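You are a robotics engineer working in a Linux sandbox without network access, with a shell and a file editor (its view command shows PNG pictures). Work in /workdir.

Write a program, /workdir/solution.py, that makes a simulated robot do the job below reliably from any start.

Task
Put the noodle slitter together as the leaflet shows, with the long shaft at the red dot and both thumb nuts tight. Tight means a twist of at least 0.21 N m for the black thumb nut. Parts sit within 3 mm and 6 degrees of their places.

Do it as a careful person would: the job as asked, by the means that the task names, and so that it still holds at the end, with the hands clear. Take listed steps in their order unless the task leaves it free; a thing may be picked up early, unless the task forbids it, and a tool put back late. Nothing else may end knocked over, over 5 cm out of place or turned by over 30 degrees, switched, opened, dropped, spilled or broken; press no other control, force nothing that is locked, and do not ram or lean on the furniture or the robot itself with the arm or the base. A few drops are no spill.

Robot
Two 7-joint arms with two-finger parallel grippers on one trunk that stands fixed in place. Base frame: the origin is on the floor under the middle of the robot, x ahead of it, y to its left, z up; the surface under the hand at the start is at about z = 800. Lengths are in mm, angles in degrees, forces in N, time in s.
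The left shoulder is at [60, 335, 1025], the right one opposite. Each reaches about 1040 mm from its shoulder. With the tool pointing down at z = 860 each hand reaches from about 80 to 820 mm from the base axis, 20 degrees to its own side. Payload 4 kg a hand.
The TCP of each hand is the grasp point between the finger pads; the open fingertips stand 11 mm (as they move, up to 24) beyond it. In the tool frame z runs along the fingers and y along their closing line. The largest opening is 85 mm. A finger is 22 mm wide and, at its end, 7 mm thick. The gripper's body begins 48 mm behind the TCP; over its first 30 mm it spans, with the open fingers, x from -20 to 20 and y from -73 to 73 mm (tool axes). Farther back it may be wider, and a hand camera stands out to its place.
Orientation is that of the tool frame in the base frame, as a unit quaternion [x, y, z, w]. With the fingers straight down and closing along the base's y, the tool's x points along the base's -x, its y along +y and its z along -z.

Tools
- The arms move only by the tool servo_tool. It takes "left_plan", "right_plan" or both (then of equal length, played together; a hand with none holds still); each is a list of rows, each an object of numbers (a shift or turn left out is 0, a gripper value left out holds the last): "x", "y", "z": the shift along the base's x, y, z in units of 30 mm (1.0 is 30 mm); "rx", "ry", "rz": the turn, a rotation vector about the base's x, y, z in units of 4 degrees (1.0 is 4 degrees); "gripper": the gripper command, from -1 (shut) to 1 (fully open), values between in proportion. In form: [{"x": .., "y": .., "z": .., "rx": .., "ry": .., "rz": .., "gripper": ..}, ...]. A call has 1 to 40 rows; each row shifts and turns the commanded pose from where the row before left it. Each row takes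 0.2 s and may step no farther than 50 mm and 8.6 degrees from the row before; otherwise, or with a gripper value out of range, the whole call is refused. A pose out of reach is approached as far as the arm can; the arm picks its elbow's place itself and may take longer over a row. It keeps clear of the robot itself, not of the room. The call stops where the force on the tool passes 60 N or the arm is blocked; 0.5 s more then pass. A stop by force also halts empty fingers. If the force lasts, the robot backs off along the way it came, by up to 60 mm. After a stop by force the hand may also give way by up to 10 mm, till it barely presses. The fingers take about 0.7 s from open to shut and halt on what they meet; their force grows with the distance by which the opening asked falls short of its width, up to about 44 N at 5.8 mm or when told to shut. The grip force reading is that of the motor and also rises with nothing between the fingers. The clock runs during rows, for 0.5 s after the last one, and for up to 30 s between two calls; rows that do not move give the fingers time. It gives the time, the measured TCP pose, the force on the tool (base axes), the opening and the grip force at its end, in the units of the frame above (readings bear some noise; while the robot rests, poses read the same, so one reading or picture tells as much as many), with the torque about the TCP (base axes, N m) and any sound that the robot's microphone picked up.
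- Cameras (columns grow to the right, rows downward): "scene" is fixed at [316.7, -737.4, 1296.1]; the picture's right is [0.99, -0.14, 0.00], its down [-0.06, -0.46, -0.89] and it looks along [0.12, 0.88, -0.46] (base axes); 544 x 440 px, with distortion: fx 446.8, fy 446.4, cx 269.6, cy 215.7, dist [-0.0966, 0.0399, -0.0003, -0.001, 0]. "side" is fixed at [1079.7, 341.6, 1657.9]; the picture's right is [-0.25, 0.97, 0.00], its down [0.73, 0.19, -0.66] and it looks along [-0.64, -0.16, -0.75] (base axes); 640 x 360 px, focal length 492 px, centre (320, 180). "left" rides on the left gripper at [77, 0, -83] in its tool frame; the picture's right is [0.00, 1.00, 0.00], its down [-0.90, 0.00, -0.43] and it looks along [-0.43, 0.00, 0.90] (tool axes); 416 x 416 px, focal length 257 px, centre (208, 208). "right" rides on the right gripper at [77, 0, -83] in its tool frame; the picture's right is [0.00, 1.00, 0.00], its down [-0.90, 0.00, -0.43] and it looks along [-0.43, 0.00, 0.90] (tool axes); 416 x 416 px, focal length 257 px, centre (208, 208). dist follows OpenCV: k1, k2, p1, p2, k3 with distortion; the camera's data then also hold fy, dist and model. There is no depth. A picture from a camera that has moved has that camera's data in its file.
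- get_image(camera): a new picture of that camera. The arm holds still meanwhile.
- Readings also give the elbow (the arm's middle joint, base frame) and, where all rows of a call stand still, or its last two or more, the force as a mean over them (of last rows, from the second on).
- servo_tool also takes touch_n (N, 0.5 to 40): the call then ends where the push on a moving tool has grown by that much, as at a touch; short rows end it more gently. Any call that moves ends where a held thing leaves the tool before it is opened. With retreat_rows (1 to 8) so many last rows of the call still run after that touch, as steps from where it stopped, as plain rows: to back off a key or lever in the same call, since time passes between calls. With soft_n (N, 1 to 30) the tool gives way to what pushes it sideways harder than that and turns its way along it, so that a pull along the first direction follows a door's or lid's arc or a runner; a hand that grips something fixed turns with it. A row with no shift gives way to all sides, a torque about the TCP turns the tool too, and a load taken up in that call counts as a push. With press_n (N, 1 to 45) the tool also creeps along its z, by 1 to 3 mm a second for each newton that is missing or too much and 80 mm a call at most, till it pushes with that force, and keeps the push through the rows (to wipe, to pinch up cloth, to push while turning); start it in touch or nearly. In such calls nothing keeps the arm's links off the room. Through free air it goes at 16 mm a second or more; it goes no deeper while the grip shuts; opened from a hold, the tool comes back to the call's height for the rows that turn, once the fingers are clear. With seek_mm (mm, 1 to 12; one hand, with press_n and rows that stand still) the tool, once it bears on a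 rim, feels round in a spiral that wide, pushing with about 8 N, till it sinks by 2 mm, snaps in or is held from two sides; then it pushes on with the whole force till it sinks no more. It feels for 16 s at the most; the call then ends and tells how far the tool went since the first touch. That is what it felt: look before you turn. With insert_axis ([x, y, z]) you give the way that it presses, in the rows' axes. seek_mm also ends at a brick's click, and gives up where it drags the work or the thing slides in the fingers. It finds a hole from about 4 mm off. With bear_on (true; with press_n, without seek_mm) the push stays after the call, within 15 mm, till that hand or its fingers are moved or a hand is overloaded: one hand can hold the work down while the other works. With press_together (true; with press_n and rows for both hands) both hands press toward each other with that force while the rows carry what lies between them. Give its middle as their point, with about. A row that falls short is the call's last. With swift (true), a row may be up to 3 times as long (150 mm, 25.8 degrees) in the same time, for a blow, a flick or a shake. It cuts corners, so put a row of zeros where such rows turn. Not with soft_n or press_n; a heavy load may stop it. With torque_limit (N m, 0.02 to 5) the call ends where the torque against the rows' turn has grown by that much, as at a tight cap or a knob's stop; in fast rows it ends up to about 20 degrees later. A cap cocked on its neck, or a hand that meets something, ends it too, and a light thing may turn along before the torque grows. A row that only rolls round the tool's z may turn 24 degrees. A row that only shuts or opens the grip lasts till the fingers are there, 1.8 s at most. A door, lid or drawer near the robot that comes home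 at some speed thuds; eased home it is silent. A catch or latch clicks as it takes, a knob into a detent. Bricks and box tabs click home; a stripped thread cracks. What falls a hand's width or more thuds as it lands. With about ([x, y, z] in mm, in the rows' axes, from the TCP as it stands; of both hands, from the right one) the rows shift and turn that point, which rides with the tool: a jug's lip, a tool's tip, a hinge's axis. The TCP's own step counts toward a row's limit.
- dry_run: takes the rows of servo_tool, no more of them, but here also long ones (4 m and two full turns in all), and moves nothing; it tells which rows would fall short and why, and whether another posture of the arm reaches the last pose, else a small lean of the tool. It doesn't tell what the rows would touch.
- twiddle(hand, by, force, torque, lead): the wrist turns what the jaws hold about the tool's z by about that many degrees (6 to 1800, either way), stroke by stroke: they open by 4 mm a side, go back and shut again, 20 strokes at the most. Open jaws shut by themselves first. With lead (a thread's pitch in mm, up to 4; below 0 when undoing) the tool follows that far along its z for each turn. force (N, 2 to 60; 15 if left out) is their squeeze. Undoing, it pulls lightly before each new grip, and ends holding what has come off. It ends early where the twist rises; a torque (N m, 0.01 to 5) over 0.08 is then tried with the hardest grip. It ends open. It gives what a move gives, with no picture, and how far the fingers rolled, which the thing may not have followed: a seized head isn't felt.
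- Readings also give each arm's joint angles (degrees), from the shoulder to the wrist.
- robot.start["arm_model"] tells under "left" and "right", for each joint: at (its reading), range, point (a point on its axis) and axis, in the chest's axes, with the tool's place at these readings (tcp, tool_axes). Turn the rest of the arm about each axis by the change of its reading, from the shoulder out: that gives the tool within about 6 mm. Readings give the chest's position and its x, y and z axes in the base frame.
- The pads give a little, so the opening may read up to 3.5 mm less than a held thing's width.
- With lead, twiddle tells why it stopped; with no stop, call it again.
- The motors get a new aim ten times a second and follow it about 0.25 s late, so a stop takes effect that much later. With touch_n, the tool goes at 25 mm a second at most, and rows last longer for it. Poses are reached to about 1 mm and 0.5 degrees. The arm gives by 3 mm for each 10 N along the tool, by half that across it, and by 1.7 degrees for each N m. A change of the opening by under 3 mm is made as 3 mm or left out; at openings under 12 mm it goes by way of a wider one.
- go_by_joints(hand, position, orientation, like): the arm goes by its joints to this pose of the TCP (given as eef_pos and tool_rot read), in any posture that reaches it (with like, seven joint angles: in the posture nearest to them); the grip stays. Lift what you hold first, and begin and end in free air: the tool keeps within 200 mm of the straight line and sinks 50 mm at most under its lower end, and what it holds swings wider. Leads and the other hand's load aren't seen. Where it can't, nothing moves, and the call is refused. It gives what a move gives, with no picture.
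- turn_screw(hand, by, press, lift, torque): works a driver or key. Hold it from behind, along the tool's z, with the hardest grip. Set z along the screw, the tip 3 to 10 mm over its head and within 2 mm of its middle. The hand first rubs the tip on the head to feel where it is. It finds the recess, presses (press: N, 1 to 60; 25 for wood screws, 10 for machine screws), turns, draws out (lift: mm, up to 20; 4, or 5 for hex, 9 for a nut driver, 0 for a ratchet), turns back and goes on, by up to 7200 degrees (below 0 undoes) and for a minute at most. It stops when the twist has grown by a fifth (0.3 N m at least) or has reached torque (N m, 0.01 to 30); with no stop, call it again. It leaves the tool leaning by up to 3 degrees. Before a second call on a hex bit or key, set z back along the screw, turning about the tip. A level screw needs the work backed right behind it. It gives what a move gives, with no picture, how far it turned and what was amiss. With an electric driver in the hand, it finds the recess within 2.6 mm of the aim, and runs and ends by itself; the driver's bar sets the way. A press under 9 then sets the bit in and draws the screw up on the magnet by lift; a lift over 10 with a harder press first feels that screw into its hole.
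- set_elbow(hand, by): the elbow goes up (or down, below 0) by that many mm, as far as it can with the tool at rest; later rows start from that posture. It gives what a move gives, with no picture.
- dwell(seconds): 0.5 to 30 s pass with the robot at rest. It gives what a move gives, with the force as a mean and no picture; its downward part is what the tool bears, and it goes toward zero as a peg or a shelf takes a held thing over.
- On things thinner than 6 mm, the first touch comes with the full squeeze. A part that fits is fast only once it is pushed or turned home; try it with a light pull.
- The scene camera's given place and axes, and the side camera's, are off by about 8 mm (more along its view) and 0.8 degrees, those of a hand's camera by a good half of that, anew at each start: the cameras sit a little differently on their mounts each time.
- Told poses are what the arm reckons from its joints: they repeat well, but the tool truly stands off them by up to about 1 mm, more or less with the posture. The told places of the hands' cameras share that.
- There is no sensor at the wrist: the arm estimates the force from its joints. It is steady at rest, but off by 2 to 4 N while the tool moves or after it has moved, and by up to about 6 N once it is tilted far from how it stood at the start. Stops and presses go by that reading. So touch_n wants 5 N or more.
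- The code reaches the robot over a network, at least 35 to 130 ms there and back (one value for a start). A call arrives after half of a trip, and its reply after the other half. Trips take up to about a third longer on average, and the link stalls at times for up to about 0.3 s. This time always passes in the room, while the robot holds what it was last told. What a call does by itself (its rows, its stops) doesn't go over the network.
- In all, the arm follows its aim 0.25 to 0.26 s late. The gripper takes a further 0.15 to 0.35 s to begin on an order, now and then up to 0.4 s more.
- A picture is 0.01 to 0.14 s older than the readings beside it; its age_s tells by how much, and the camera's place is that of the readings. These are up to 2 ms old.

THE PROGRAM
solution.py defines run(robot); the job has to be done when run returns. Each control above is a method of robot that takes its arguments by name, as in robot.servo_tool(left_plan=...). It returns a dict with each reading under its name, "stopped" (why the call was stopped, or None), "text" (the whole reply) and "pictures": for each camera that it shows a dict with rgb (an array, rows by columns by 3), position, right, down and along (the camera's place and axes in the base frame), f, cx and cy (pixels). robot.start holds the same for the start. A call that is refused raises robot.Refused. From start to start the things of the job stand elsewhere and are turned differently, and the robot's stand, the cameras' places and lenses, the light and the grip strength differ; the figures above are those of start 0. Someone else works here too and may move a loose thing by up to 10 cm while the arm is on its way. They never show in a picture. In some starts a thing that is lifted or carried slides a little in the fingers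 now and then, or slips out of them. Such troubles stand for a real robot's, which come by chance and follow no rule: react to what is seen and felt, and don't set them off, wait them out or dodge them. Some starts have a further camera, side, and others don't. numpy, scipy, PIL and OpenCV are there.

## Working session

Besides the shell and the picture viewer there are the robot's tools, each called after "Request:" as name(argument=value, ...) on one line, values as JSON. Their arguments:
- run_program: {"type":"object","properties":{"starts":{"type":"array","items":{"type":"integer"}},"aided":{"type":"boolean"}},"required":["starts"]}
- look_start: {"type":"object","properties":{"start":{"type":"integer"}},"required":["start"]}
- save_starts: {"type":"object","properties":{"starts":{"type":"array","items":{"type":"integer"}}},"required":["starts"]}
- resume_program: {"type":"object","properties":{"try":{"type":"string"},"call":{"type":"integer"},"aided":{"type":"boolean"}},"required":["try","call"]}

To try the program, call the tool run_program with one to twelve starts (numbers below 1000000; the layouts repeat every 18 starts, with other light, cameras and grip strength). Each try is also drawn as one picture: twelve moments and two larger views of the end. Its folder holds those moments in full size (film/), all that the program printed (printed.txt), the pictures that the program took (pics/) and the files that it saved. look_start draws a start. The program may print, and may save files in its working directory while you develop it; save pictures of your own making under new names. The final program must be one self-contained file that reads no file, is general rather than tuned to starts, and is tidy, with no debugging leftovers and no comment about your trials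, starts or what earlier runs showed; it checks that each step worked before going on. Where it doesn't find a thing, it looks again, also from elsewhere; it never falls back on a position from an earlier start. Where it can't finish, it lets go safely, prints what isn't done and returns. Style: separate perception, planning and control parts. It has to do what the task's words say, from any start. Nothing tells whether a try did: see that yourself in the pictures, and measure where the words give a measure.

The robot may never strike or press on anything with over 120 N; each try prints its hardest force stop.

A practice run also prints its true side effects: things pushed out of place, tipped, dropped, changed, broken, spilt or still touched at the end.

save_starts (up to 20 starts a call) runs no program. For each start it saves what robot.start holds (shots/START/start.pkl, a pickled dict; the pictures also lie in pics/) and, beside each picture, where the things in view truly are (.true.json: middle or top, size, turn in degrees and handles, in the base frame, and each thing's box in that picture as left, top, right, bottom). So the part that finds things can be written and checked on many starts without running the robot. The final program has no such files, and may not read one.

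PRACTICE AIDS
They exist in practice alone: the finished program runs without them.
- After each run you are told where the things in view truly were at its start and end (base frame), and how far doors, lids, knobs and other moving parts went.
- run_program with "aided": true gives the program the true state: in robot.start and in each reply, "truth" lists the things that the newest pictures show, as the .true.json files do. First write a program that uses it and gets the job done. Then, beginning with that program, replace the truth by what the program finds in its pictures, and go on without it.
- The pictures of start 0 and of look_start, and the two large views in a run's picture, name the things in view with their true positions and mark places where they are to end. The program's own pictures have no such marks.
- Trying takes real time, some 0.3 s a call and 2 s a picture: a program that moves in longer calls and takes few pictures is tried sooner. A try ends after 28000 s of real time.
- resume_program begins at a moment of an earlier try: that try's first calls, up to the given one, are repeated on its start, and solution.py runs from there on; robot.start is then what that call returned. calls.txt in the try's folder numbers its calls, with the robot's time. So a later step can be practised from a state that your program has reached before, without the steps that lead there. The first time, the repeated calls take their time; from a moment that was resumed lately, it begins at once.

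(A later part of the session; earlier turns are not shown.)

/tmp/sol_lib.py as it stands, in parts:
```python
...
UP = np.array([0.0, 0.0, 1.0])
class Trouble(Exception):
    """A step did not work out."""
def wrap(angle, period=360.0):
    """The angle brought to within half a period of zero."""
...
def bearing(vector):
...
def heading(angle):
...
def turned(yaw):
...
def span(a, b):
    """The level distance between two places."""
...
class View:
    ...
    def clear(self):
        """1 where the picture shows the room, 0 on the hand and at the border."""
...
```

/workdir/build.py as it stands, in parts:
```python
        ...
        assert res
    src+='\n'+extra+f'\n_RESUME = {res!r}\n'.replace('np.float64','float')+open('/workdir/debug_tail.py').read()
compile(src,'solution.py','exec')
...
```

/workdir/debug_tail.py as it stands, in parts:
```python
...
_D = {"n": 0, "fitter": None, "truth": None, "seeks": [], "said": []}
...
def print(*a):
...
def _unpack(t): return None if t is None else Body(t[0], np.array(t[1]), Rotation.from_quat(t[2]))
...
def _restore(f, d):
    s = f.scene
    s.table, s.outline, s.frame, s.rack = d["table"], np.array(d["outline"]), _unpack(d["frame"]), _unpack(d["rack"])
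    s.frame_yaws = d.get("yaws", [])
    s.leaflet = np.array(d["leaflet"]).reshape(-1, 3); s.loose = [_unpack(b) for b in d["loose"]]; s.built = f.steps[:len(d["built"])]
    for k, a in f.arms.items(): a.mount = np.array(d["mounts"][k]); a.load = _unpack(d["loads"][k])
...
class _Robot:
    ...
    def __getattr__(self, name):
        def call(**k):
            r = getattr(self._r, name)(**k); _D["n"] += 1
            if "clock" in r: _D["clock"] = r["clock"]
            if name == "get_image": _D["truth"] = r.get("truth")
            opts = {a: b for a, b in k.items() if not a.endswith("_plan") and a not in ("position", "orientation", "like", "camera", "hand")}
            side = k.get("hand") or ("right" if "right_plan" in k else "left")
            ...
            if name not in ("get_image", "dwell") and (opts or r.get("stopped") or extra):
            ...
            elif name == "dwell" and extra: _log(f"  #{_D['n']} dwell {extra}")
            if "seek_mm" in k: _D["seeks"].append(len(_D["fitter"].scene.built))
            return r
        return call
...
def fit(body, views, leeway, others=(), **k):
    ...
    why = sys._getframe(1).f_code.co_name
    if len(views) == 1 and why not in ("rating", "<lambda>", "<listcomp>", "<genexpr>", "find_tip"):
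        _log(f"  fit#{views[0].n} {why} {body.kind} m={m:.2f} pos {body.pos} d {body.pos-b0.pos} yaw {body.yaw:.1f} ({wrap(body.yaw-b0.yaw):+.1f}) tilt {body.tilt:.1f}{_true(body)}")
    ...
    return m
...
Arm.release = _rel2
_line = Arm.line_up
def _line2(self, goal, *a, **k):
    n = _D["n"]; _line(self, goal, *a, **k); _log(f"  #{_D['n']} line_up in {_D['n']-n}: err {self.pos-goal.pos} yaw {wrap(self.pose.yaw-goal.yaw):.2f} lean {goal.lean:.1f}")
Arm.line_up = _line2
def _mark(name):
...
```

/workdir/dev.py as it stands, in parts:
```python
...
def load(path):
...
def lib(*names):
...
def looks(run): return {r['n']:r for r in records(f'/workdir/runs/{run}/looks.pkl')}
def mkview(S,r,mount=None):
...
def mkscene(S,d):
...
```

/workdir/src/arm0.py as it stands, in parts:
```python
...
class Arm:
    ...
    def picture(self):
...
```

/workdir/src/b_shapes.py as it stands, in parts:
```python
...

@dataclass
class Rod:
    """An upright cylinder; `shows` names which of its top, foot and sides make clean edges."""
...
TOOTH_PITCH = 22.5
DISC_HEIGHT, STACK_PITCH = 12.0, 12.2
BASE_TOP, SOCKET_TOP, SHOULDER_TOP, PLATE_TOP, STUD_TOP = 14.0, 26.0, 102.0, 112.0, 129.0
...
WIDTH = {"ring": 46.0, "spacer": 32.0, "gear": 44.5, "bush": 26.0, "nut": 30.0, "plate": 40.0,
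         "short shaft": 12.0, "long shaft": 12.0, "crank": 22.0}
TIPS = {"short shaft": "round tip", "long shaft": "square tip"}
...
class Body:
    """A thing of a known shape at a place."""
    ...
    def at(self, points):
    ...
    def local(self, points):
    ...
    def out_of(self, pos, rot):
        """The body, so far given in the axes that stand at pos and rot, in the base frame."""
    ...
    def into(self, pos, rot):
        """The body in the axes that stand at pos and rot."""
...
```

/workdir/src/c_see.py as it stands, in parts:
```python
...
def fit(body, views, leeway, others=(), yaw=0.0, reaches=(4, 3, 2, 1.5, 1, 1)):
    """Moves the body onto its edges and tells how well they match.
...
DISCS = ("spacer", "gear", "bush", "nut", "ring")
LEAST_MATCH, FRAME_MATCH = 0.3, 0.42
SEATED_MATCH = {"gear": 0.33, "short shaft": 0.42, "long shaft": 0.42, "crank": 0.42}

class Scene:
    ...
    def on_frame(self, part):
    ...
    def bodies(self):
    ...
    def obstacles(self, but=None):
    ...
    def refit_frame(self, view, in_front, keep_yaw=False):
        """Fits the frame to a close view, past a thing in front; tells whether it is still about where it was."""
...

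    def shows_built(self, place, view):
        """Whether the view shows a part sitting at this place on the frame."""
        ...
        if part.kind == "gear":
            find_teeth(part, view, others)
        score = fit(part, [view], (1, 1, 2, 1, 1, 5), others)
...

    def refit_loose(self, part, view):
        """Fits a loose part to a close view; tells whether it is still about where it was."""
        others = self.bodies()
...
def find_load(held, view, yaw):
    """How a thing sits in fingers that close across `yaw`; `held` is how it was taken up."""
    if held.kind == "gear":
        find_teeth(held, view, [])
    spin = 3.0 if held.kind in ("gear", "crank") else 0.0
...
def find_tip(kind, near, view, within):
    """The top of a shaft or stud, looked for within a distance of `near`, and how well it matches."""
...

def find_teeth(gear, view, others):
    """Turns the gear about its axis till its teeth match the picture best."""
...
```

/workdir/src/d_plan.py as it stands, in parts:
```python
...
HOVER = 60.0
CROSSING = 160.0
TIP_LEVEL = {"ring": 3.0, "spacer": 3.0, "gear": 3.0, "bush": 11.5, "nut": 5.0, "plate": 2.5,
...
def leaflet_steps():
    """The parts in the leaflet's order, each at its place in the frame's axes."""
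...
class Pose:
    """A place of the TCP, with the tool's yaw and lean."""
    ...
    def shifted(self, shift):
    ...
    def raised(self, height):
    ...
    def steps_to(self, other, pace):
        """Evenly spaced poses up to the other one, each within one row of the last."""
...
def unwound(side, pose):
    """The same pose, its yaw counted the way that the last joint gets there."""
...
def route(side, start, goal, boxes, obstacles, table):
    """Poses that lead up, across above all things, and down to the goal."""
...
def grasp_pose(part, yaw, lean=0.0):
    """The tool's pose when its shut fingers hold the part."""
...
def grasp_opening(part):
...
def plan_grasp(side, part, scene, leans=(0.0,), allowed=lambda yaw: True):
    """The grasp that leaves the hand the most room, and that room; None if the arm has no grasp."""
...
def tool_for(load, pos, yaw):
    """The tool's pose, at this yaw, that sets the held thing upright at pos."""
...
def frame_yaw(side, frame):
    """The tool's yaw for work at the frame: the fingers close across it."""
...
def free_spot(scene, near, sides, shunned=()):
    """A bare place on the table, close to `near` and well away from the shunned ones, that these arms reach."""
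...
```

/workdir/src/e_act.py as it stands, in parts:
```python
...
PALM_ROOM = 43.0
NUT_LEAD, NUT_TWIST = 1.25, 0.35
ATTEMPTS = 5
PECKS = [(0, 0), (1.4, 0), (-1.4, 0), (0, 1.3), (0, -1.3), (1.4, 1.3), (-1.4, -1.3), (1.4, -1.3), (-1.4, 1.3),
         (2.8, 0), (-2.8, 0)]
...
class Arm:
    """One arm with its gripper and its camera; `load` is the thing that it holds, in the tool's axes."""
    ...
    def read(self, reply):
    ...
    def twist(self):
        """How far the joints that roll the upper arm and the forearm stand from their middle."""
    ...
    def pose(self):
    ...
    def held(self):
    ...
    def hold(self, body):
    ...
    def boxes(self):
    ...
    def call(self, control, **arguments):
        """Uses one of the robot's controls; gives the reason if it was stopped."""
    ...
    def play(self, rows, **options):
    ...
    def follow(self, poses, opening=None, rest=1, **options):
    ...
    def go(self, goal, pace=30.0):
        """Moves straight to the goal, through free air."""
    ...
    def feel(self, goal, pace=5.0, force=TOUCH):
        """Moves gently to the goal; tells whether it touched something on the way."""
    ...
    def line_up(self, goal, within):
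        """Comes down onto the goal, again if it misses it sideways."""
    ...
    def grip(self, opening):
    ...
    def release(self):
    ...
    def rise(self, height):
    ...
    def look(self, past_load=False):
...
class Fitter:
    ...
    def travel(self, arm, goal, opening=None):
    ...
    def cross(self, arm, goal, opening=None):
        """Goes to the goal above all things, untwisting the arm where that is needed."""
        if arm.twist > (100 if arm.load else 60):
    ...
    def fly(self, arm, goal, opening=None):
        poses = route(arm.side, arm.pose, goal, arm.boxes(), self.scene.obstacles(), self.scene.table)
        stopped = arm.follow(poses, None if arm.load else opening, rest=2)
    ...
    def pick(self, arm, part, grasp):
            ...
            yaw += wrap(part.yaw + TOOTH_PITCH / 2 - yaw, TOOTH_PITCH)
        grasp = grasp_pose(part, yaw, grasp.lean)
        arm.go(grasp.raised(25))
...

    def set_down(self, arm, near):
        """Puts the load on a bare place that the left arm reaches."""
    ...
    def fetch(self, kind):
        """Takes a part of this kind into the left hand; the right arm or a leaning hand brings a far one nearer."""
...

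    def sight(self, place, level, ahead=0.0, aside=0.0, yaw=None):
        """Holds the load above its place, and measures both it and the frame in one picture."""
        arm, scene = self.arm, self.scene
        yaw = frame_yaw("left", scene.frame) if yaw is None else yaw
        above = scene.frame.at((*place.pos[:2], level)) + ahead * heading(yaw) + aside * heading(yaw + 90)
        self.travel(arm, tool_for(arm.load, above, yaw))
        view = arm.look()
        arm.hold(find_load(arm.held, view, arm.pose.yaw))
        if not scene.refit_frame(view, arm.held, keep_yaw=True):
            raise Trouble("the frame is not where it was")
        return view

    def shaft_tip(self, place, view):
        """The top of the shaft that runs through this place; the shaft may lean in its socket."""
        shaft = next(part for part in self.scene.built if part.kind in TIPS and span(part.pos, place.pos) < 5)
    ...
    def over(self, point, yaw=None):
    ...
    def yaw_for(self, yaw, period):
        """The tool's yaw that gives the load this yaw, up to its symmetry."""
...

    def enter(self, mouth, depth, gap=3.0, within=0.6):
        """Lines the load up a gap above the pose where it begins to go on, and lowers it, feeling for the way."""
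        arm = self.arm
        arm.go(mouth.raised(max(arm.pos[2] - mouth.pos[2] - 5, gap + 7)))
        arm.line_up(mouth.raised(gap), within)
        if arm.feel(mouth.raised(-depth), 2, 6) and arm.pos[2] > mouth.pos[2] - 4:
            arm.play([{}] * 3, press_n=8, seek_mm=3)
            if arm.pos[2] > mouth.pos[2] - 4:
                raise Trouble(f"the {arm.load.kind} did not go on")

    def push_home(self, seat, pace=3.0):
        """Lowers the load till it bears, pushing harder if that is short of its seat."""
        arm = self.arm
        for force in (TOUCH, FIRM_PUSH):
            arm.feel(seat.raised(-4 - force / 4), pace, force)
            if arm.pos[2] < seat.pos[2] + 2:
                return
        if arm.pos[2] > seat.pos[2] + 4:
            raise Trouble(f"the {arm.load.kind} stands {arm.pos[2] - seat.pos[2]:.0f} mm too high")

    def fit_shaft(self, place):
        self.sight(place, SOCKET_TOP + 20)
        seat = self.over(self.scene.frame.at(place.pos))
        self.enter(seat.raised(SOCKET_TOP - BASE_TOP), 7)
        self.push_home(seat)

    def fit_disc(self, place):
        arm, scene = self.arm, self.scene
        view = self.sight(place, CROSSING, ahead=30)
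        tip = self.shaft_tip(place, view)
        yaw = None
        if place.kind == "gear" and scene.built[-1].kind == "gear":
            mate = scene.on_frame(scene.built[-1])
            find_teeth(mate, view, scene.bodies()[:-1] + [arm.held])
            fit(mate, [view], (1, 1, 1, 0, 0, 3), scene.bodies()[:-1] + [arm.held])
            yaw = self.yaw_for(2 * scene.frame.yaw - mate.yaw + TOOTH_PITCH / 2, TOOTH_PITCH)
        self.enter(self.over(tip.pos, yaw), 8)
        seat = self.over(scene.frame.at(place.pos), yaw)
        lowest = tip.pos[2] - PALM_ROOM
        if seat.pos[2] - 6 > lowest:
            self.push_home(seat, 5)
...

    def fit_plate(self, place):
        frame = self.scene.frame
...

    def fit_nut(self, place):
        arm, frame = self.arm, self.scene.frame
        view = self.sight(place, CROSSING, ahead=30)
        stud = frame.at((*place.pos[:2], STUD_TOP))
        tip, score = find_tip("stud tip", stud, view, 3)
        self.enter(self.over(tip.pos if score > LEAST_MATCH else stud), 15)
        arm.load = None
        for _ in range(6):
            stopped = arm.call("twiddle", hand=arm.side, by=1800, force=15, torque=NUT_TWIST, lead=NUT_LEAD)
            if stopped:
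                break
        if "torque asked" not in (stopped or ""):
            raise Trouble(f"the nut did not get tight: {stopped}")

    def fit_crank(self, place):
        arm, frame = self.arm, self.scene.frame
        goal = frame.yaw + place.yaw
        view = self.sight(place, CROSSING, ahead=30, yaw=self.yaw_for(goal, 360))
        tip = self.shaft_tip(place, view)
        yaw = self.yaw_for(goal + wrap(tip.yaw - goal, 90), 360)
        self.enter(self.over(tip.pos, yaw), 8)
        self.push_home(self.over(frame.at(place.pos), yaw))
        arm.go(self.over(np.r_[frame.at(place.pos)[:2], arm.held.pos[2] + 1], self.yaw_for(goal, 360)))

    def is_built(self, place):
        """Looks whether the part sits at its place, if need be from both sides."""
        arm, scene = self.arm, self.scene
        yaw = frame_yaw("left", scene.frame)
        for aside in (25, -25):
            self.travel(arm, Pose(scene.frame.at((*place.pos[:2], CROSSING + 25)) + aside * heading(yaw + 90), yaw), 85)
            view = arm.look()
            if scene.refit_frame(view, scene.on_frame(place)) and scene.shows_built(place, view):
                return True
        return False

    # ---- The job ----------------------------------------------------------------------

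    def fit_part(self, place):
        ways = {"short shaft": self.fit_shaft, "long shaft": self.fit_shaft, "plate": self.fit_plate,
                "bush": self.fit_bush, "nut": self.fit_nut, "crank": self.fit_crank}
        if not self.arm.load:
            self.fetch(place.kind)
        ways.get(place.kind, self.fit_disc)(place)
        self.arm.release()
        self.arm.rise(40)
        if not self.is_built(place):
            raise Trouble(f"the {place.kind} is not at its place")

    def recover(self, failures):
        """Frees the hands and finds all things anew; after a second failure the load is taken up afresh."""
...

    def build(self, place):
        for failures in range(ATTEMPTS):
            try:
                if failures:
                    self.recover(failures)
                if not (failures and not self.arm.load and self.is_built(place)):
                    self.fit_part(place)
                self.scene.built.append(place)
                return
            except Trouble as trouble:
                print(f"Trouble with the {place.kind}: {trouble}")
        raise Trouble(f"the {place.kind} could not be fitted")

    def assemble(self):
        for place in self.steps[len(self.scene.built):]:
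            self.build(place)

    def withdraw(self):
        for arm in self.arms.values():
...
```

View /workdir/v/a.png

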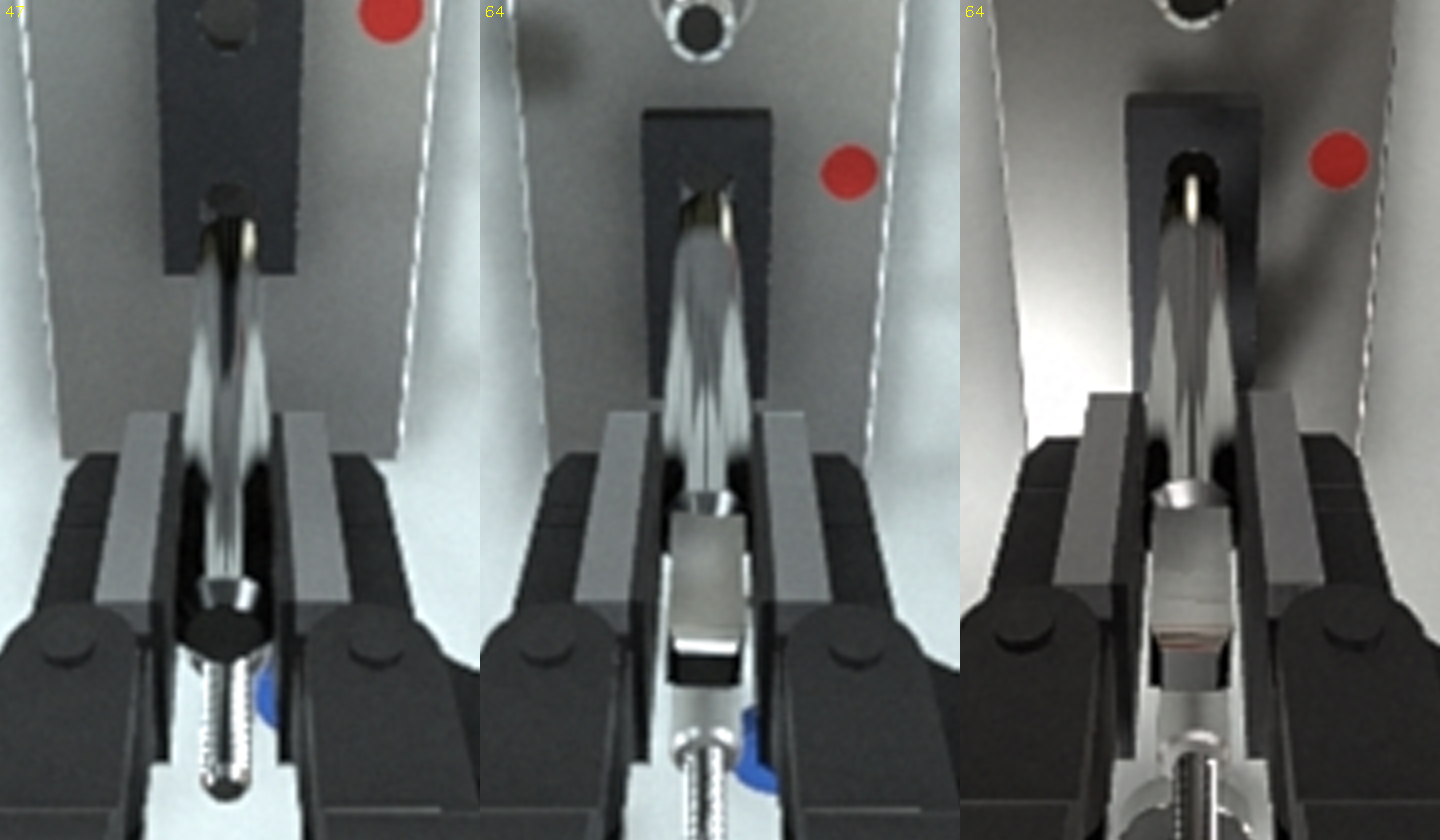

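```bash
cd /workdir && python3 - <<'E'
def sub(path, a, b):
    s=open(path).read(); assert s.count(a)==1, (path,a,s.count(a)); open(path,'w').write(s.replace(a,b))
def between(path, a, b, new):
    s=open(path).read(); i=s.index(a); j=s.index(b,i); open(path,'w').write(s[:i]+new+s[j:])
B,C,D,E='src/b_shapes.py','src/c_see.py','src/d_plan.py','src/e_act.py'
between(E,'    def sight(self','    def shaft_tip','''    def sight(self, place, level, ahead=0.0, aside=0.0, yaw=None):
        """Holds the load above its place, and measures both it and the frame in one picture."""
        arm, scene = self.arm, self.scene
        yaw = frame_yaw("left", scene.frame) if yaw is None else yaw
        above = scene.frame.at((*place.pos[:2], level)) + ahead * heading(yaw) + aside * heading(yaw + 90)
        self.travel(arm, tool_for(arm.load, above, yaw))
        view = arm.look()
        if place.kind not in TIPS:
            arm.hold(find_load(arm.held, view, arm.pose.yaw))
        if not scene.refit_frame(view, arm.held, keep_yaw=True):
            raise Trouble("the frame is not where it was")
        return view

''')
between(E,'    def enter(self','    def fit_plate','''    def enter(self, mouth, depth, gap=3.0, within=0.6):
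        """Lowers the load past the pose where it begins to go on; if it bears there, tries again close by."""
        arm = self.arm
        arm.go(mouth.raised(max(arm.pos[2] - mouth.pos[2] - 5, gap + 7)))
        for ahead, aside in PECKS:
            aim = mouth.shifted(ahead * heading(mouth.yaw) + aside * heading(mouth.yaw + 90))
            arm.line_up(aim.raised(gap), within)
            if not arm.feel(aim.raised(-depth), 2, 6) or arm.pos[2] < mouth.pos[2] - 4:
                return
            arm.go(aim.raised(gap + 4), 10)
        raise Trouble(f"the {arm.load.kind} did not go on")

    def lower(self, seat, pace=3.0):
        """Lowers the load till it bears; tells whether that is at its seat."""
        self.arm.feel(seat.raised(-6), pace)
        return self.arm.pos[2] < seat.pos[2] + 2.5

    def push_home(self, seat, pace=3.0):
        """Lowers the load to its seat, feeling round for the way if it catches."""
        arm = self.arm
        if not (self.lower(seat, pace) or self.lower(seat, pace)):
            arm.play([{}] * 3, press_n=10, seek_mm=2)
            if not self.lower(seat, pace) and arm.pos[2] > seat.pos[2] + 4:
                raise Trouble(f"the {arm.load.kind} stands {arm.pos[2] - seat.pos[2]:.0f} mm too high")

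    def fit_shaft(self, place):
        arm, scene = self.arm, self.scene
        spot = free_spot(scene, scene.frame.pos, ["left"])
        self.travel(arm, tool_for(arm.load, spot + 60 * UP, bearing(spot - scene.frame.pos)))
        arm.hold(find_load(arm.held, arm.look(), arm.pose.yaw))
        self.sight(place, SOCKET_TOP + 20)
        seat = self.over(scene.frame.at(place.pos))
        self.enter(seat.raised(SOCKET_TOP - BASE_TOP), 7)
        self.push_home(seat)

    def fit_disc(self, place):
        arm, scene = self.arm, self.scene
        tip = self.shaft_tip(place, self.sight(place, CROSSING, ahead=30))
        meshing = place.kind == scene.built[-1].kind == "gear"
        yaw = self.yaw_for(scene.frame.yaw + TOOTH_PITCH / 2 - scene.built[-1].yaw, TOOTH_PITCH) if meshing else None
        self.enter(self.over(tip.pos, yaw), 8)
        seat = self.over(scene.frame.at(place.pos), yaw)
        lowest = tip.pos[2] - PALM_ROOM
        if meshing:
            self.mesh(seat)
        elif seat.pos[2] - 6 > lowest:
            self.push_home(seat, 5)
        else:
            arm.feel(seat.raised(lowest - seat.pos[2]))

    def mesh(self, seat):
        """Lowers a gear into the teeth of its mate, turning it a little when teeth meet."""
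        arm = self.arm
        for turn in (0, 7.5, -7.5, 11, 4, -4):
            turned_seat = self.over(tool_place(arm.load, seat), seat.yaw + turn)
            if turn:
                arm.go(turned_seat.raised(DISC_HEIGHT + 3), 5)
            if self.lower(turned_seat):
                return
        raise Trouble("the gears do not mesh")

''')
between(E,'    def fit_nut','    # ---- The job','''    def fit_nut(self, place):
        arm, frame = self.arm, self.scene.frame
        view = self.sight(place, CROSSING, ahead=30)
        stud = frame.at((*place.pos[:2], STUD_TOP))
        tip, score = find_tip("stud tip", stud, view, 3)
        self.enter(self.over(tip.pos if score > LEAST_MATCH else stud), 15)
        arm.load = None
        self.screw_down()

    def screw_down(self):
        """Turns the nut between the fingers till it takes the twist."""
        arm = self.arm
        for _ in range(6):
            stopped = arm.call("twiddle", hand=arm.side, by=1800, force=15, torque=NUT_TWIST, lead=NUT_LEAD)
            if stopped:
                break
        if "torque asked" not in (stopped or ""):
            raise Trouble(f"the nut did not get tight: {stopped}")

    def fit_crank(self, place):
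        arm, frame = self.arm, self.scene.frame
        goal = frame.yaw + place.yaw
        yaw = self.yaw_for(goal, 360)
        knob_in_view = abs(wrap(yaw - goal)) > 90
        view = self.sight(place, CROSSING, ahead=30 * (not knob_in_view), aside=40 * knob_in_view, yaw=yaw)
        tip = self.shaft_tip(place, view)
        yaw = self.yaw_for(goal + wrap(tip.yaw - goal, 90), 360)
        self.enter(self.over(tip.pos, yaw), 8)
        self.push_home(self.over(frame.at(place.pos), yaw))
        self.aim_crank(place)

    def aim_crank(self, place):
        """Turns the held crank, and its shaft with it, the way that the leaflet shows."""
        arm = self.arm
        arm.go(self.over(arm.held.pos + 0.5 * UP, self.yaw_for(self.scene.on_frame(place).yaw, 360)))

    def find_built(self, place):
        """The part as it sits at its place, looked at from both sides if need be; None if it is not there."""
        arm, scene = self.arm, self.scene
        yaw = frame_yaw("left", scene.frame)
        level = CROSSING + (50 if place.kind == "crank" else 25)
        for aside in (25, -25):
            self.travel(arm, Pose(scene.frame.at((*place.pos[:2], level)) + aside * heading(yaw + 90), yaw), 85)
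            view = arm.look()
            if scene.refit_frame(view, scene.on_frame(place)) and (part := scene.find_built(place, view)):
                return part
        return None

''')
between(E,'    def fit_part','    def recover','''    def fit_part(self, place):
        ways = {"short shaft": self.fit_shaft, "long shaft": self.fit_shaft, "plate": self.fit_plate,
                "bush": self.fit_bush, "nut": self.fit_nut, "crank": self.fit_crank}
        if not self.arm.load:
            self.fetch(place.kind)
        ways.get(place.kind, self.fit_disc)(place)
        self.arm.release()
        self.arm.rise(50)

''')
between(E,'    def build(self','    def assemble','''    def build(self, place):
        for failures in range(ATTEMPTS):
            try:
                if failures:
                    self.recover(failures)
                part = failures and not self.arm.load and self.find_built(place)
                if not part:
                    self.fit_part(place)
                    part = self.find_built(place)
                if not part:
                    raise Trouble(f"the {place.kind} is not at its place")
                self.scene.built.append(part)
                return
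            except Trouble as trouble:
                print(f"Trouble with the {place.kind}: {trouble}")
        raise Trouble(f"the {place.kind} could not be fitted")

''')
sub(E,'''            turned_seat = self.over(tool_place(arm.load, seat), seat.yaw + turn)''','''            turned_seat = self.over(arm.load.out_of(seat.pos, seat.rot).pos, seat.yaw + turn)''')
between(C,'    def shows_built','    def refit_loose','''    def find_built(self, place, view):
        """The part that the view shows at this place on the frame, with its measured turn, or None."""
        part, others = self.on_frame(place), self.bodies()
        if part.kind in TIPS:
            return place if find_tip(TIPS[part.kind], part.top, view, 6)[1] > TIP_MATCH else None
        if part.kind == "gear":
            find_turn(part, view, others, np.arange(0, TOOTH_PITCH, 2.0))
        if part.kind == "crank":
            find_turn(part, view, others, np.arange(-60, 61, 3.0))
        score = fit(part, [view], (1, 1, 2, 1, 1, 5), others)
        seen = part.into(self.frame.pos, self.frame.rot)
        if score > SEATED_MATCH.get(part.kind, 0.5) and span(seen.pos, place.pos) < 4 and abs(seen.pos - place.pos)[2] < 5:
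            return Body(place.kind, place.pos, turned(seen.yaw) if part.kind in ("gear", "crank") else place.rot)
        return None

''')
sub(C,'SEATED_MATCH = {"gear": 0.33, "short shaft": 0.42, "long shaft": 0.42, "crank": 0.42}','TIP_MATCH, SEATED_MATCH = 0.5, {"gear": 0.33, "crank": 0.42}')
between(C,'def find_teeth','\n\n\n' if False else 'XXXX','') if False else None
s=open(C).read(); i=s.index('def find_teeth')
s=s[:i]+'''def find_turn(body, view, others, turns):
    """Gives the body the one of these turns about its axis that matches the picture best."""
    start, others = body.rot, [other for other in others if other is not body]

    def rating(turn):
        return fit(Body(body.kind, body.pos, start * turned(turn)), [view], (1, 1, 0, 0, 0, 1), others,
                   reaches=(2, 1.5, 1))

    body.rot = start * turned(max(turns, key=rating))


'''
s=s.replace('find_teeth(part, view, others)','find_turn(part, view, others, TOOTH_TURNS)').replace('find_teeth(held, view, [])','find_turn(held, view, [], TOOTH_TURNS)').replace('np.arange(0, TOOTH_PITCH, 2.0)','TOOTH_TURNS')
s=s.replace('LEAST_MATCH, FRAME_MATCH =','TOOTH_TURNS = np.arange(-TOOTH_PITCH / 2, TOOTH_PITCH / 2, 2.0)\nLEAST_MATCH, FRAME_MATCH =')
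open(C,'w').write(s)
sub('debug_tail.py','''_line = Arm.line_up
def _line2(self, goal, *a, **k):
''','''_line = Arm.line_up
def _line2(self, goal, *a, **k):
    if sys._getframe(1).f_locals.get("ahead") or sys._getframe(1).f_locals.get("aside"): _D["seeks"].append(len(_D["fitter"].scene.built))
''')
sub('debug_tail.py','''_D["seeks"].append(len(_D["fitter"].scene.built))
            return r''','''_D["seeks"].append(f's{len(_D["fitter"].scene.built)}')
            return r''')
sub('debug_tail.py','s.built = f.steps[:len(d["built"])]','s.built = [_unpack(b) for b in d["built"]]')
E
cat > t9.py <<'E'
"""offline find_built on all check views"""
from dev import *
import sys, collections
S=lib(); R=collections.defaultdict(list); steps=S.leaflet_steps()
for run in sorted(glob.glob('runs/'+sys.argv[1]+'*')):
    run=run[5:]
    for n,r in looks(run).items():
        if r['why'] not in('is_built','find_built'): continue
        sc=mkscene(S,r['state']); place=steps[len(sc.built)]
        if len(sys.argv)>2 and not any(k in place.kind for k in sys.argv[2:]): continue
        v=mkview(S,r); ok=sc.refit_frame(v,sc.on_frame(place))
        if place.kind in S.TIPS:
            t,m=S.find_tip(S.TIPS[place.kind],sc.on_frame(place).top,v,6); print(run,n,place.kind,ok,round(m,2),sc.frame.local(t.pos)[:2]); continue
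        ms=[]; f=S.fit
        def g(body,*a,**k): m=f(body,*a,**k); ms.append((round(m,2),sc.frame.local(body.pos)-place.pos)); return m
        S.fit=g; p=sc.find_built(place,v); S.fit=f
        tr=''
        if place.kind=='gear' and r['truth']:
            t=min([t for t in r['truth'] if 'gear' in t['name']],key=lambda t:np.linalg.norm(t['centre']-sc.on_frame(place).pos)); tr=(t['foot_top_z'],p and round(S.wrap(p.yaw+sc.frame.yaw-t['yaw'],22.5),1))
        print(run,n,place.kind,ok,p and round(p.yaw,1),ms[-1],tr)
E
python3 t9.py 013 shaft gear crank
```

```text
013_start18 56 short shaft True 0.78 [-20.79   0.08]
013_start18 73 long shaft True 0.68 [19.87  0.15]
013_start19 56 short shaft True 0.68 [-20.59   0.06]
013_start19 192 long shaft True 0.29 [22.57 -4.07]
013_start19 194 long shaft True 0.4 [22.75  4.81]
013_start19 232 long shaft True 0.27 [22.83 -4.92]
013_start19 234 long shaft True 0.28 [23.17  3.39]
013_start20 56 short shaft True 0.67 [-21.     0.34]
013_start20 120 long shaft True 0.59 [23.88 -3.47]
013_start20 122 long shaft True 0.53 [21.12  3.35]
013_start21 58 short shaft True 0.74 [-19.71   0.26]
013_start21 81 long shaft True 0.62 [20.32 -0.04]
013_start22 56 short shaft True 0.78 [-20.51   0.29]
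013_start22 73 long shaft True 0.83 [19.24  0.28]
013_start22 266 gear True 11.7 (0.7, array([0.89, 0.53, 0.27])) ([887.0, 899.0], -0.0)
013_start22 285 gear True -0.7 (0.68, array([ 0.1 , -0.18,  0.81])) ([887.0, 899.0], 0.2)
013_start22 406 crank True -110.9 (0.65, array([-1.39, -0.41, -1.31])) 
013_start22 408 crank True -110.7 (0.7, array([-1.31,  0.11, -0.37])) 
013_start22 430 crank True -110.5 (0.65, array([-1.69, -1.  , -1.38])) 
013_start22 432 crank True -110.8 (0.67, array([-1.21,  0.06, -0.05])) 
013_start22 470 crank True -110.5 (0.66, array([-1.75, -0.69, -0.83])) 
013_start22 472 crank True -110.5 (0.67, array([-1.52, -0.03, -0.72])) 
013_start22 510 crank True -110.5 (0.63, array([-1.63, -0.51, -1.15])) 
013_start22 512 crank True -110.6 (0.68, array([-1.41, -0.11, -0.53])) 
013_start22 550 crank True -110.3 (0.66, array([-2.16, -0.47, -1.37])) 
013_start22 552 crank True -111.5 (0.71, array([-1.23, -0.01,  0.17])) 
013_start23 56 short shaft True 0.63 [-19.76   0.43]
013_start23 77 long shaft True 0.56 [20.28  0.02]
013_start23 323 gear True -9.7 (0.61, array([1.06, 1.24, 2.33])) ([887.0, 899.0], -0.1)
013_start23 368 gear True -6.1 (0.67, array([ 0.03, -0.65,  0.82])) ([887.0, 899.0], 0.0)
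013_start24 89 short shaft True 0.62 [-21.03   0.16]
013_start24 106 long shaft True 0.61 [19.28  0.36]
013_start25 56 short shaft True 0.64 [-20.39   0.42]
013_start25 79 long shaft True 0.67 [19.59  0.05]
013_start25 266 gear True 11.0 (0.75, array([1.07, 0.78, 0.08])) ([887.0, 899.0], -0.3)
013_start25 296 gear True -0.2 (0.69, array([0.14, 0.25, 0.7 ])) ([887.0, 899.0], -0.0)
```

```bash
cd /workdir && grep -h "twiddle" runs/013*/log.txt | cut -c1-330 | head -12; cat x_torque.py x_b.py; cat runs/014_start21/log.txt | tail -5 | cut -c1-200
```

```text
  #357 twiddle {'by': 1800, 'force': 15, 'torque': 0.35, 'lead': 1.25} pos [576.6, 249.2, 946.1] F [-1.6, 1.4, 0.0] Tz -0.03 w 44.0 stop=  fingers rolled: 930.0 | strokes: 6
  #358 twiddle {'by': 1800, 'force': 15, 'torque': 0.35, 'lead': 1.25} pos [576.7, 248.9, 944.1] F [-1.1, 0.2, 0.0] Tz -0.06 w 44.0 stop=  fingers rolled: 720.0 | strokes: 5
  #359 twiddle {'by': 1800, 'force': 15, 'torque': 0.35, 'lead': 1.25} pos [576.7, 248.8, 942.4] F [-0.9, 0.8, -0.2] Tz -0.23 w 44.4 stop=the twist at the wrist rose to the torque asked for  fingers rolled: 522.0 | strokes: 5
  #376 twiddle {'by': 1800, 'force': 15, 'torque': 0.35, 'lead': 1.25} pos [427.9, 228.9, 946.0] F [0.0, 0.7, -0.3] Tz 0.08 w 44.8 stop=  fingers rolled: 970.0 | strokes: 6
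  #377 twiddle {'by': 1800, 'force': 15, 'torque': 0.35, 'lead': 1.25} pos [428.6, 228.0, 943.8] F [0.6, 0.3, -1.1] Tz 0.12 w 44.8 stop=  fingers rolled: 720.0 | strokes: 5
  #378 twiddle {'by': 1800, 'force': 15, 'torque': 0.35, 'lead': 1.25} pos [428.5, 229.0, 943.0] F [0.1, -0.6, 0.0] Tz -0.13 w 45.1 stop=the twist at the wrist rose to the torque asked for  fingers rolled: 476.0 | strokes: 5
  #382 twiddle {'by': 1800, 'force': 15, 'torque': 0.35, 'lead': 1.25} pos [479.8, 111.9, 946.0] F [-0.6, -0.4, 0.1] Tz -0.02 w 44.8 stop=  fingers rolled: 860.0 | strokes: 6
  #383 twiddle {'by': 1800, 'force': 15, 'torque': 0.35, 'lead': 1.25} pos [479.6, 112.0, 944.1] F [-0.1, -1.5, 0.6] Tz -0.06 w 44.8 stop=  fingers rolled: 720.0 | strokes: 5
  #384 twiddle {'by': 1800, 'force': 15, 'torque': 0.35, 'lead': 1.25} pos [479.7, 112.1, 942.0] F [0.4, -1.6, 0.5] Tz -0.01 w 45.2 stop=the twist at the wrist rose to the torque asked for  fingers rolled: 604.0 | strokes: 6
  #401 twiddle {'by': 1800, 'force': 15, 'torque': 0.35, 'lead': 1.25} pos [490.5, 262.1, 945.9] F [-0.2, -0.6, 0.7] Tz 0.02 w 44.4 stop=  fingers rolled: 850.0 | strokes: 6
  #402 twiddle {'by': 1800, 'force': 15, 'torque': 0.35, 'lead': 1.25} pos [490.8, 261.7, 943.4] F [1.3, -1.1, 0.9] Tz -0.05 w 44.4 stop=  fingers rolled: 720.0 | strokes: 5
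  #403 twiddle {'by': 1800, 'force': 15, 'torque': 0.35, 'lead': 1.25} pos [491.0, 261.2, 941.6] F [0.0, -0.8, 1.3] Tz 0.16 w 44.4 stop=the twist at the wrist rose to the torque asked for  fingers rolled: 604.0 | strokes: 6
def _assemble(self):
    arm, scene = self.arm, self.scene
    fr = scene.frame
    pose = Pose(fr.at((0, -85, 38)), fr.yaw + 90, 30)
    print("clear", clearance(pose, hand_boxes(85), scene.obstacles()), in_reach("left", pose))
    self.travel(arm, pose, 85); arm.look()
    yaw = frame_yaw("left", fr)
    nut = scene.on_frame(self.steps[17])
    g = grasp_pose(nut, yaw + 60)
    self.travel(arm, g.raised(30), 46); arm.feel(g); arm.grip(0)
    for k in range(45):
        r = arm.read(arm.robot.servo_tool(left_plan=[{"rz": -0.25 if k < 12 else -0.75}, {}, {}]))
        print(k, round(arm.pose.yaw - g.yaw, 1), r["left_wrist_torque"], r["left_ft_force"], r["stopped"], [l for l in r["text"].split("\n") if "sound" in l.lower() or "heard" in l.lower()])
    print(r["text"])
    arm.grip(46); arm.go(g.raised(50)); arm.look()
Fitter.assemble = _assemble
_play0 = Arm.play
def _play1(self, rows, **o):
    r = self.robot.servo_tool(**{self.side + "_plan": rows[:40]}, **o); self.read(r)
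    _log(len(rows), "\n".join(l for l in r["text"].split("\n") if not l.startswith(("right", "chest"))))
    if _D["n"] > 205: raise SystemError
    return r["stopped"]
Arm.play = _play1
    if _D["n"] > 205: raise SystemError
                      ^^^^^^^^^^^^^^^^^
SystemError

END calls 206 t 433.3 seeks []
```

```bash
cd /workdir && cat > ed.py <<'E'
B,C,D,E='/workdir/src/b_shapes.py','/workdir/src/c_see.py','/workdir/src/d_plan.py','/workdir/src/e_act.py'
A='/workdir/src/a_head.py'; T='/workdir/debug_tail.py'
def sub(path, a, b):
    s=open(path).read(); assert s.count(a)==1, (path,a,s.count(a)); open(path,'w').write(s.replace(a,b))
def between(path, a, b, new):
    s=open(path).read(); i=s.index(a); j=s.index(b,i) if b else len(s); open(path,'w').write(s[:i]+new+s[j:])
E
python3 - <<'E'
from ed import *
between(C,'    def find_built','    def refit_loose','''    def find_built(self, place, view):
        """The part that the view shows at or above this place on the frame, in the frame's axes, or None."""
        others = self.bodies()
        if place.kind in TIPS:
            shaft = self.on_frame(place)
            topped = find_tip(TIPS[place.kind], shaft.top, view, 2.5)[1] > TIP_MATCH
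            return place if topped and fit(shaft, [view], (1, 1, 1, 1, 1, 0), others) > TIP_MATCH else None
        rated = []
        for height in (0, 6, 12, 18):
            part = self.on_frame(Body(place.kind, place.pos + height * UP, place.rot))
            if part.kind in TURNS:
                find_turn(part, view, others)
            score = fit(part, [view], (1, 1, 2, 1, 1, 5), others)
            seen = part.into(self.frame.pos, self.frame.rot)
            if score > SEATED_MATCH and span(seen.pos, place.pos) < 4 and seen.pos[2] > place.pos[2] - 5:
                rated.append((score + 0.1 * (height == 0), seen))
        return max(rated, key=lambda pair: pair[0])[1] if rated else None

''')
sub(C,'TIP_MATCH, SEATED_MATCH = 0.5, {"gear": 0.33, "crank": 0.42}','TIP_MATCH, SEATED_MATCH = 0.42, 0.48')
sub(C,'TOOTH_TURNS = np.arange(-TOOTH_PITCH / 2, TOOTH_PITCH / 2, 2.0)','TURNS = {"gear": np.arange(-TOOTH_PITCH / 2, TOOTH_PITCH / 2, 2.0), "crank": np.arange(-60, 61, 3.0)}')
s=open(C).read().replace(', TOOTH_TURNS)',')').replace('def find_turn(body, view, others, turns):','def find_turn(body, view, others):').replace('max(turns, key=rating)','max(TURNS[body.kind], key=rating)').replace('Gives the body the one of these turns about its axis that matches the picture best.','Turns a gear or the crank about its axis till it matches the picture best.')
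open(C,'w').write(s)
sub(D,'''@dataclass
class Pose:''','''def sits_right(part, place):
    return part.pos[2] < place.pos[2] + 4.5 and (part.kind != "crank" or abs(wrap(part.yaw - place.yaw)) < 3)


def as_built(part, place):
    """The part at its place, turned as it was seen if it is a gear."""
    return Body(place.kind, place.pos, turned(part.yaw) if part.kind == "gear" else place.rot)


@dataclass
class Pose:''')
between(E,'        grasp = grasp_pose(part, yaw, grasp.lean)','    def set_down','''        self.close_on(arm, part, grasp_pose(part, yaw, grasp.lean))
        scene.loose.remove(part)
        arm.go(arm.pose.raised(30), 10)

    def close_on(self, arm, part, grasp):
        arm.go(grasp.raised(25))
        if arm.feel(grasp):
            raise Trouble(f"the fingers met something beside the {part.kind}")
        arm.grip(0)
        if abs(arm.opening + 1.5 - WIDTH[part.kind]) > 3.5:
            raise Trouble(f"the fingers missed the {part.kind}")
        if part.kind == "plate":
            part.rot = turned(part.yaw + wrap(arm.pose.yaw - part.yaw, 180))
        arm.hold(part)
        arm.load.pos[1] = 0.0

''')
sub(E,'''        arm.load = None
        self.screw_down()
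''','''        self.screw_down()
''')
between(E,'    def screw_down','    def fit_crank','''    def screw_down(self):
        """Turns the held nut till it takes the twist, then snugs it up with the hardest grip."""
        arm, yaw = self.arm, self.arm.pose.yaw
        arm.load = None
        for _ in range(6):
            stopped = arm.call("twiddle", hand=arm.side, by=1800, force=15, torque=NUT_TWIST, lead=NUT_LEAD)
            if stopped:
                break
        if "torque asked" not in (stopped or ""):
            raise Trouble(f"the nut did not get tight: {stopped}")
        arm.follow(arm.pose.steps_to(unwound(arm.side, Pose(arm.pos, yaw)), 10))
        arm.grip(0)
        arm.go(Pose(arm.pos, yaw - NUT_SNUG))

''')
sub(E,'NUT_LEAD, NUT_TWIST = 1.25, 0.35','NUT_LEAD, NUT_TWIST, NUT_SNUG = 1.25, 0.35, 25.0')
sub(E,'''    def find_built(self, place):
        """The part as it sits at its place, looked at from both sides if need be; None if it is not there."""''','''    def refit(self, part, place):
        """Takes hold of a part that is on the frame but not yet home, and brings it there."""
        arm, body = self.arm, self.scene.on_frame(part)
        plan = plan_grasp("left", body, self.scene)
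        if not plan or plan[1] < 1:
            raise Trouble(f"there is no room to take hold of the {part.kind}")
        self.travel(arm, plan[0].raised(HOVER), grasp_opening(body))
        self.close_on(arm, body, plan[0])
        seat = self.over(np.r_[arm.held.pos[:2], self.scene.on_frame(place).pos[2]], arm.pose.yaw)
        if part.kind == "nut":
            self.screw_down()
        elif part.kind == "gear":
            self.mesh(seat)
        else:
            self.push_home(seat)
        if part.kind == "crank":
            self.aim_crank(place)

    def find_built(self, place):
        """The part at or above its place, looked for from both sides if need be; None if it is not there."""''')
between(E,'    def fit_part','    def recover','''    def fit_part(self, place):
        ways = {"short shaft": self.fit_shaft, "long shaft": self.fit_shaft, "plate": self.fit_plate,
                "bush": self.fit_bush, "nut": self.fit_nut, "crank": self.fit_crank}
        if not self.arm.load:
            self.fetch(place.kind)
        ways.get(place.kind, self.fit_disc)(place)

''')
between(E,'                part = failures and','                return\n','''                part = failures and not self.arm.load and self.find_built(place)
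                if not part:
                    self.fit_part(place)
                elif part.kind == "nut" or not sits_right(part, place):
                    self.refit(part, place)
                self.arm.release()
                self.arm.rise(50)
                part = self.find_built(place)
                if not (part and sits_right(part, place)):
                    raise Trouble(f"the {place.kind} is not at its place")
                self.scene.built.append(as_built(part, place))
''')
sub(E,'''        """Goes to the goal above all things, untwisting the arm where that is needed."""''','''        """Goes to the goal above all things, untwisting the arm where that is needed."""''')
sub(E,'''        poses = route(arm.side, arm.pose, goal, arm.boxes(), self.scene.obstacles(), self.scene.table)''','''        poses = route(arm.side, arm.pose, goal, arm.boxes(), self.scene.obstacles(), self.scene.table)''')
sub(D,'CROSSING = 160.0','CROSSING, ABOVE_CRANK = 160.0, 210.0')
sub(E,'level = CROSSING + (50 if place.kind == "crank" else 25)','level = ABOVE_CRANK if place.kind == "crank" else CROSSING + 25')
sub(E,'''                self.arm.rise(50)
''','''                self.arm.rise(70 if place.kind == "crank" else 40)
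''')
E
cat > t9.py <<'E'
"""offline find_built on all check views: present, absent (a later place), high (a lower place)"""
from dev import *
import sys, collections
S=lib(); R=collections.defaultdict(list); steps=S.leaflet_steps()
for run in sorted(glob.glob('runs/'+sys.argv[1]+'*')):
    run=run[5:]; LL=looks(run); top=max(len(r['state']['built']) for r in LL.values())
    for n,r in LL.items():
        if r['why'] not in('is_built','find_built'): continue
        sc=mkscene(S,r['state']); k=len(sc.built); place=steps[k]
        if len(sys.argv)>2 and not any(x in place.kind for x in sys.argv[2:]): continue
        v=mkview(S,r); ok=sc.refit_frame(v,sc.on_frame(place))
        p=sc.find_built(place,v)
        R[place.kind,'there' if k<top else 'last'].append(None if not p else round(p.pos[2]-place.pos[2],1))
        if k<top and k+1<len(steps):
            sc.built.append(place); nx=steps[k+1]; p=sc.find_built(nx,v)
            R[nx.kind,'absent'].append(None if not p else round(p.pos[2]-nx.pos[2],1))
for k in sorted(R): print(k,' '.join('-' if x is None else str(x) for x in R[k]))
E
time python3 t9.py 013
```

```text
('bush', 'absent') - - - -
('bush', 'there') 0.3 -1.4 1.5 1.2
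('crank', 'absent') - -
('crank', 'last') -1.3 -0.4 -1.4 -0.0 -0.8 -0.7 -1.1 -0.5 -1.4 0.2
('gear', 'absent') - - - - - -
('gear', 'there') 0.3 0.8 2.3 0.8 0.1 0.7
('long shaft', 'absent') - - - - - - - -
('long shaft', 'last') - - - -
('long shaft', 'there') 0.0 - 0.0 0.0 0.0 0.0 0.0 0.0
('nut', 'absent') - 19.4 - -
('nut', 'there') 0.2 0.0 -0.1 0.2
('plate', 'absent') - - -
('plate', 'last') - - - - - - - -
('plate', 'there') 0.4 0.3
('ring', 'absent') - - - - - - - - - - - - - - - - - - - - - - - - - - - - - - - - - -
('ring', 'last') - - - - - - - - - - - - - - - - - - - - - -
('ring', 'there') 0.6 -0.5 -0.4 - - 3.5 5.7 5.8 5.6 6.0 5.5 6.3 20.4 20.1 19.5 -0.0 -0.2 -0.2 -0.1 -0.7 -0.4 1.1 -0.5 -1.9 -0.2 0.6 -0.5 -0.2 0.7 -0.7 1.6 0.5 0.5
('short shaft', 'there') 0.0 0.0 0.0 0.0 0.0 0.0 0.0 0.0
('spacer', 'absent') -1.2 - - - - - - - - - - - - - - -1.5 - - - - - - - - - - - - -1.8 - - - -
('spacer', 'last') - - - - - - - - - - - - - - - -
('spacer', 'there') 1.1 0.9 1.9 - - - - 1.6 -0.1 - - 1.7 -0.0 1.5 2.4 2.1 2.8 - - -0.1 2.0 2.2 2.1 2.8 0.4 0.8 1.5 0.8 1.5
real	0m39.172s
user	0m39.188s
sys	0m0.140s
```

```bash
cd /workdir && cat > t9.py <<'E'
"""offline find_built on all check views: present, absent (a later place); prints the odd ones"""
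from dev import *
import sys, collections
S=lib(); R=collections.defaultdict(list); steps=S.leaflet_steps()
f=S.fit; ms=[]
def g(body,*a,**k):
    m=f(body,*a,**k)
    if sys._getframe(1).f_code.co_name=='find_built': ms.append((round(m,2),round(float(body.pos[2]-800),1)))
    return m
S.fit=g
for run in sorted(glob.glob('runs/'+sys.argv[1]+'*')):
    run=run[5:]; LL=looks(run); top=max(len(r['state']['built']) for r in LL.values())
    if run in ('013_start20',): continue
    V=[(n,r) for n,r in LL.items() if r['why'] in('is_built','find_built')]
    for i,(n,r) in enumerate(V):
        sc=mkscene(S,r['state']); k=len(sc.built); place=steps[k]
        if k==top and k<19 or (i+1<len(V) and len(V[i+1][1]['state']['built'])==k and V[i+1][0]>n+3): continue
        if len(sys.argv)>2 and not any(x in place.kind for x in sys.argv[2:]): continue
        v=mkview(S,r); ok=sc.refit_frame(v,sc.on_frame(place)); ms.clear()
        p=sc.find_built(place,v); R[place.kind,'there'].append(ms[0][0] if ms else 0)
        if not(p and S.sits_right(p,place)): print('MISS',run,n,k,place.kind,ok,place.pos[2],ms)
        if k+1<len(steps):
            sc.built.append(place); nx=steps[k+1]; ms.clear(); p=sc.find_built(nx,v); R[nx.kind,'absent'].append(max([m[0] for m in ms] or [0]))
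            if p: print('FALSE',run,n,k+1,nx.kind,nx.pos[2],ms)
for k in sorted(R): print(k,len(R[k]),np.percentile(R[k],[0,10,50,90,100]))
E
time python3 t9.py 013
```

```text
FALSE 013_start18 89 3 spacer 26.0 [(0.5, 24.6), (0.45, 30.1), (0.42, 36.0), (0.37, 42.5)]
MISS 013_start18 203 8 ring True 62.599999999999994 [(0.39, 60.7), (0.35, 68.1), (0.34, 74.2), (0.3, 79.6)]
FALSE 013_start21 99 3 spacer 26.0 [(0.52, 24.2), (0.46, 32.4), (0.49, 36.5), (0.35, 43.2)]
MISS 013_start21 162 5 spacer True 38.2 [(0.2, 39.5), (0.21, 43.5), (0.19, 50.5), (0.2, 56.0)]
FALSE 013_start22 363 18 nut 112.0 [(0.29, 114.0), (0.27, 118.4), (0.34, 125.3), (0.65, 131.3)]
MISS 013_start22 406 19 crank True 123.0 [(0.65, 121.6), (0.63, 123.3), (0.27, 134.6), (0.26, 141.5)]
MISS 013_start22 430 19 crank True 123.0 [(0.65, 121.5), (0.29, 129.6), (0.25, 136.6), (0.26, 139.8)]
MISS 013_start22 470 19 crank True 123.0 [(0.66, 122.1), (0.63, 123.4), (0.25, 134.8), (0.26, 141.2)]
MISS 013_start22 510 19 crank True 123.0 [(0.63, 121.7), (0.42, 124.3), (0.29, 134.0), (0.29, 141.5)]
MISS 013_start22 550 19 crank True 123.0 [(0.66, 121.5), (0.63, 122.9), (0.33, 134.5), (0.27, 140.9)]
MISS 013_start22 552 19 crank True 123.0 [(0.71, 123.1), (0.7, 125.6), (0.35, 135.8), (0.32, 139.7)]
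MISS 013_start23 117 3 spacer True 26.0 [(0.42, 24.1), (0.37, 29.5), (0.36, 36.8), (0.31, 42.9)]
FALSE 013_start25 95 3 spacer 26.0 [(0.5, 24.6), (0.42, 30.9), (0.4, 37.0), (0.4, 43.5)]
('bush', 'absent') 4 [0.33 0.33 0.34 0.39 0.41]
('bush', 'there') 4 [0.75 0.75 0.77 0.84 0.86]
('crank', 'absent') 2 [0.36 0.37 0.39 0.41 0.42]
('crank', 'there') 6 [0.63 0.64 0.66 0.69 0.71]
('gear', 'absent') 6 [0.28 0.29 0.31 0.35 0.38]
('gear', 'there') 6 [0.61 0.64 0.69 0.72 0.75]
('long shaft', 'absent') 7 [0. 0. 0. 0. 0.]
('long shaft', 'there') 6 [0.58 0.61 0.78 0.8  0.82]
('nut', 'absent') 4 [0.2  0.2  0.25 0.55 0.65]
('nut', 'there') 4 [0.7  0.71 0.72 0.78 0.8 ]
('plate', 'absent') 3 [0.3  0.3  0.31 0.32 0.32]
('plate', 'there') 2 [0.71 0.72 0.77 0.83 0.84]
('ring', 'absent') 25 [0.19 0.22 0.3  0.38 0.41]
('ring', 'there') 23 [0.39 0.68 0.73 0.77 0.8 ]
('short shaft', 'there') 7 [0.62 0.64 0.75 0.82 0.83]
('spacer', 'absent') 23 [0.25 0.26 0.31 0.49 0.52]
('spacer', 'there') 22 [0.2  0.68 0.71 0.74 0.75]
real	0m26.195s
user	0m26.232s
sys	0m0.148s
```

```bash
cd /workdir && python3 - <<'E'
from ed import *
sub(C,'TIP_MATCH, SEATED_MATCH = 0.42, 0.48','TIP_MATCH, SEATED_MATCH = 0.42, 0.56')
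sub(C,'for height in (0, 6, 12, 18):','for height in (0, 6, 12):')
sub(C,'and seen.pos[2] > place.pos[2] - 5:','and -5 < seen.pos[2] - place.pos[2] < 16:')
sub(T,'''if len(views) == 1 and why not in ("rating",''','''if len(views) == 1 and not (why == "find_built" and m < 0.5 and sys._getframe(1).f_locals.get("height")) and why not in ("rating",''')
E
python3 build.py dev && python3 -c "import solution"
```

```text
(no output)
```

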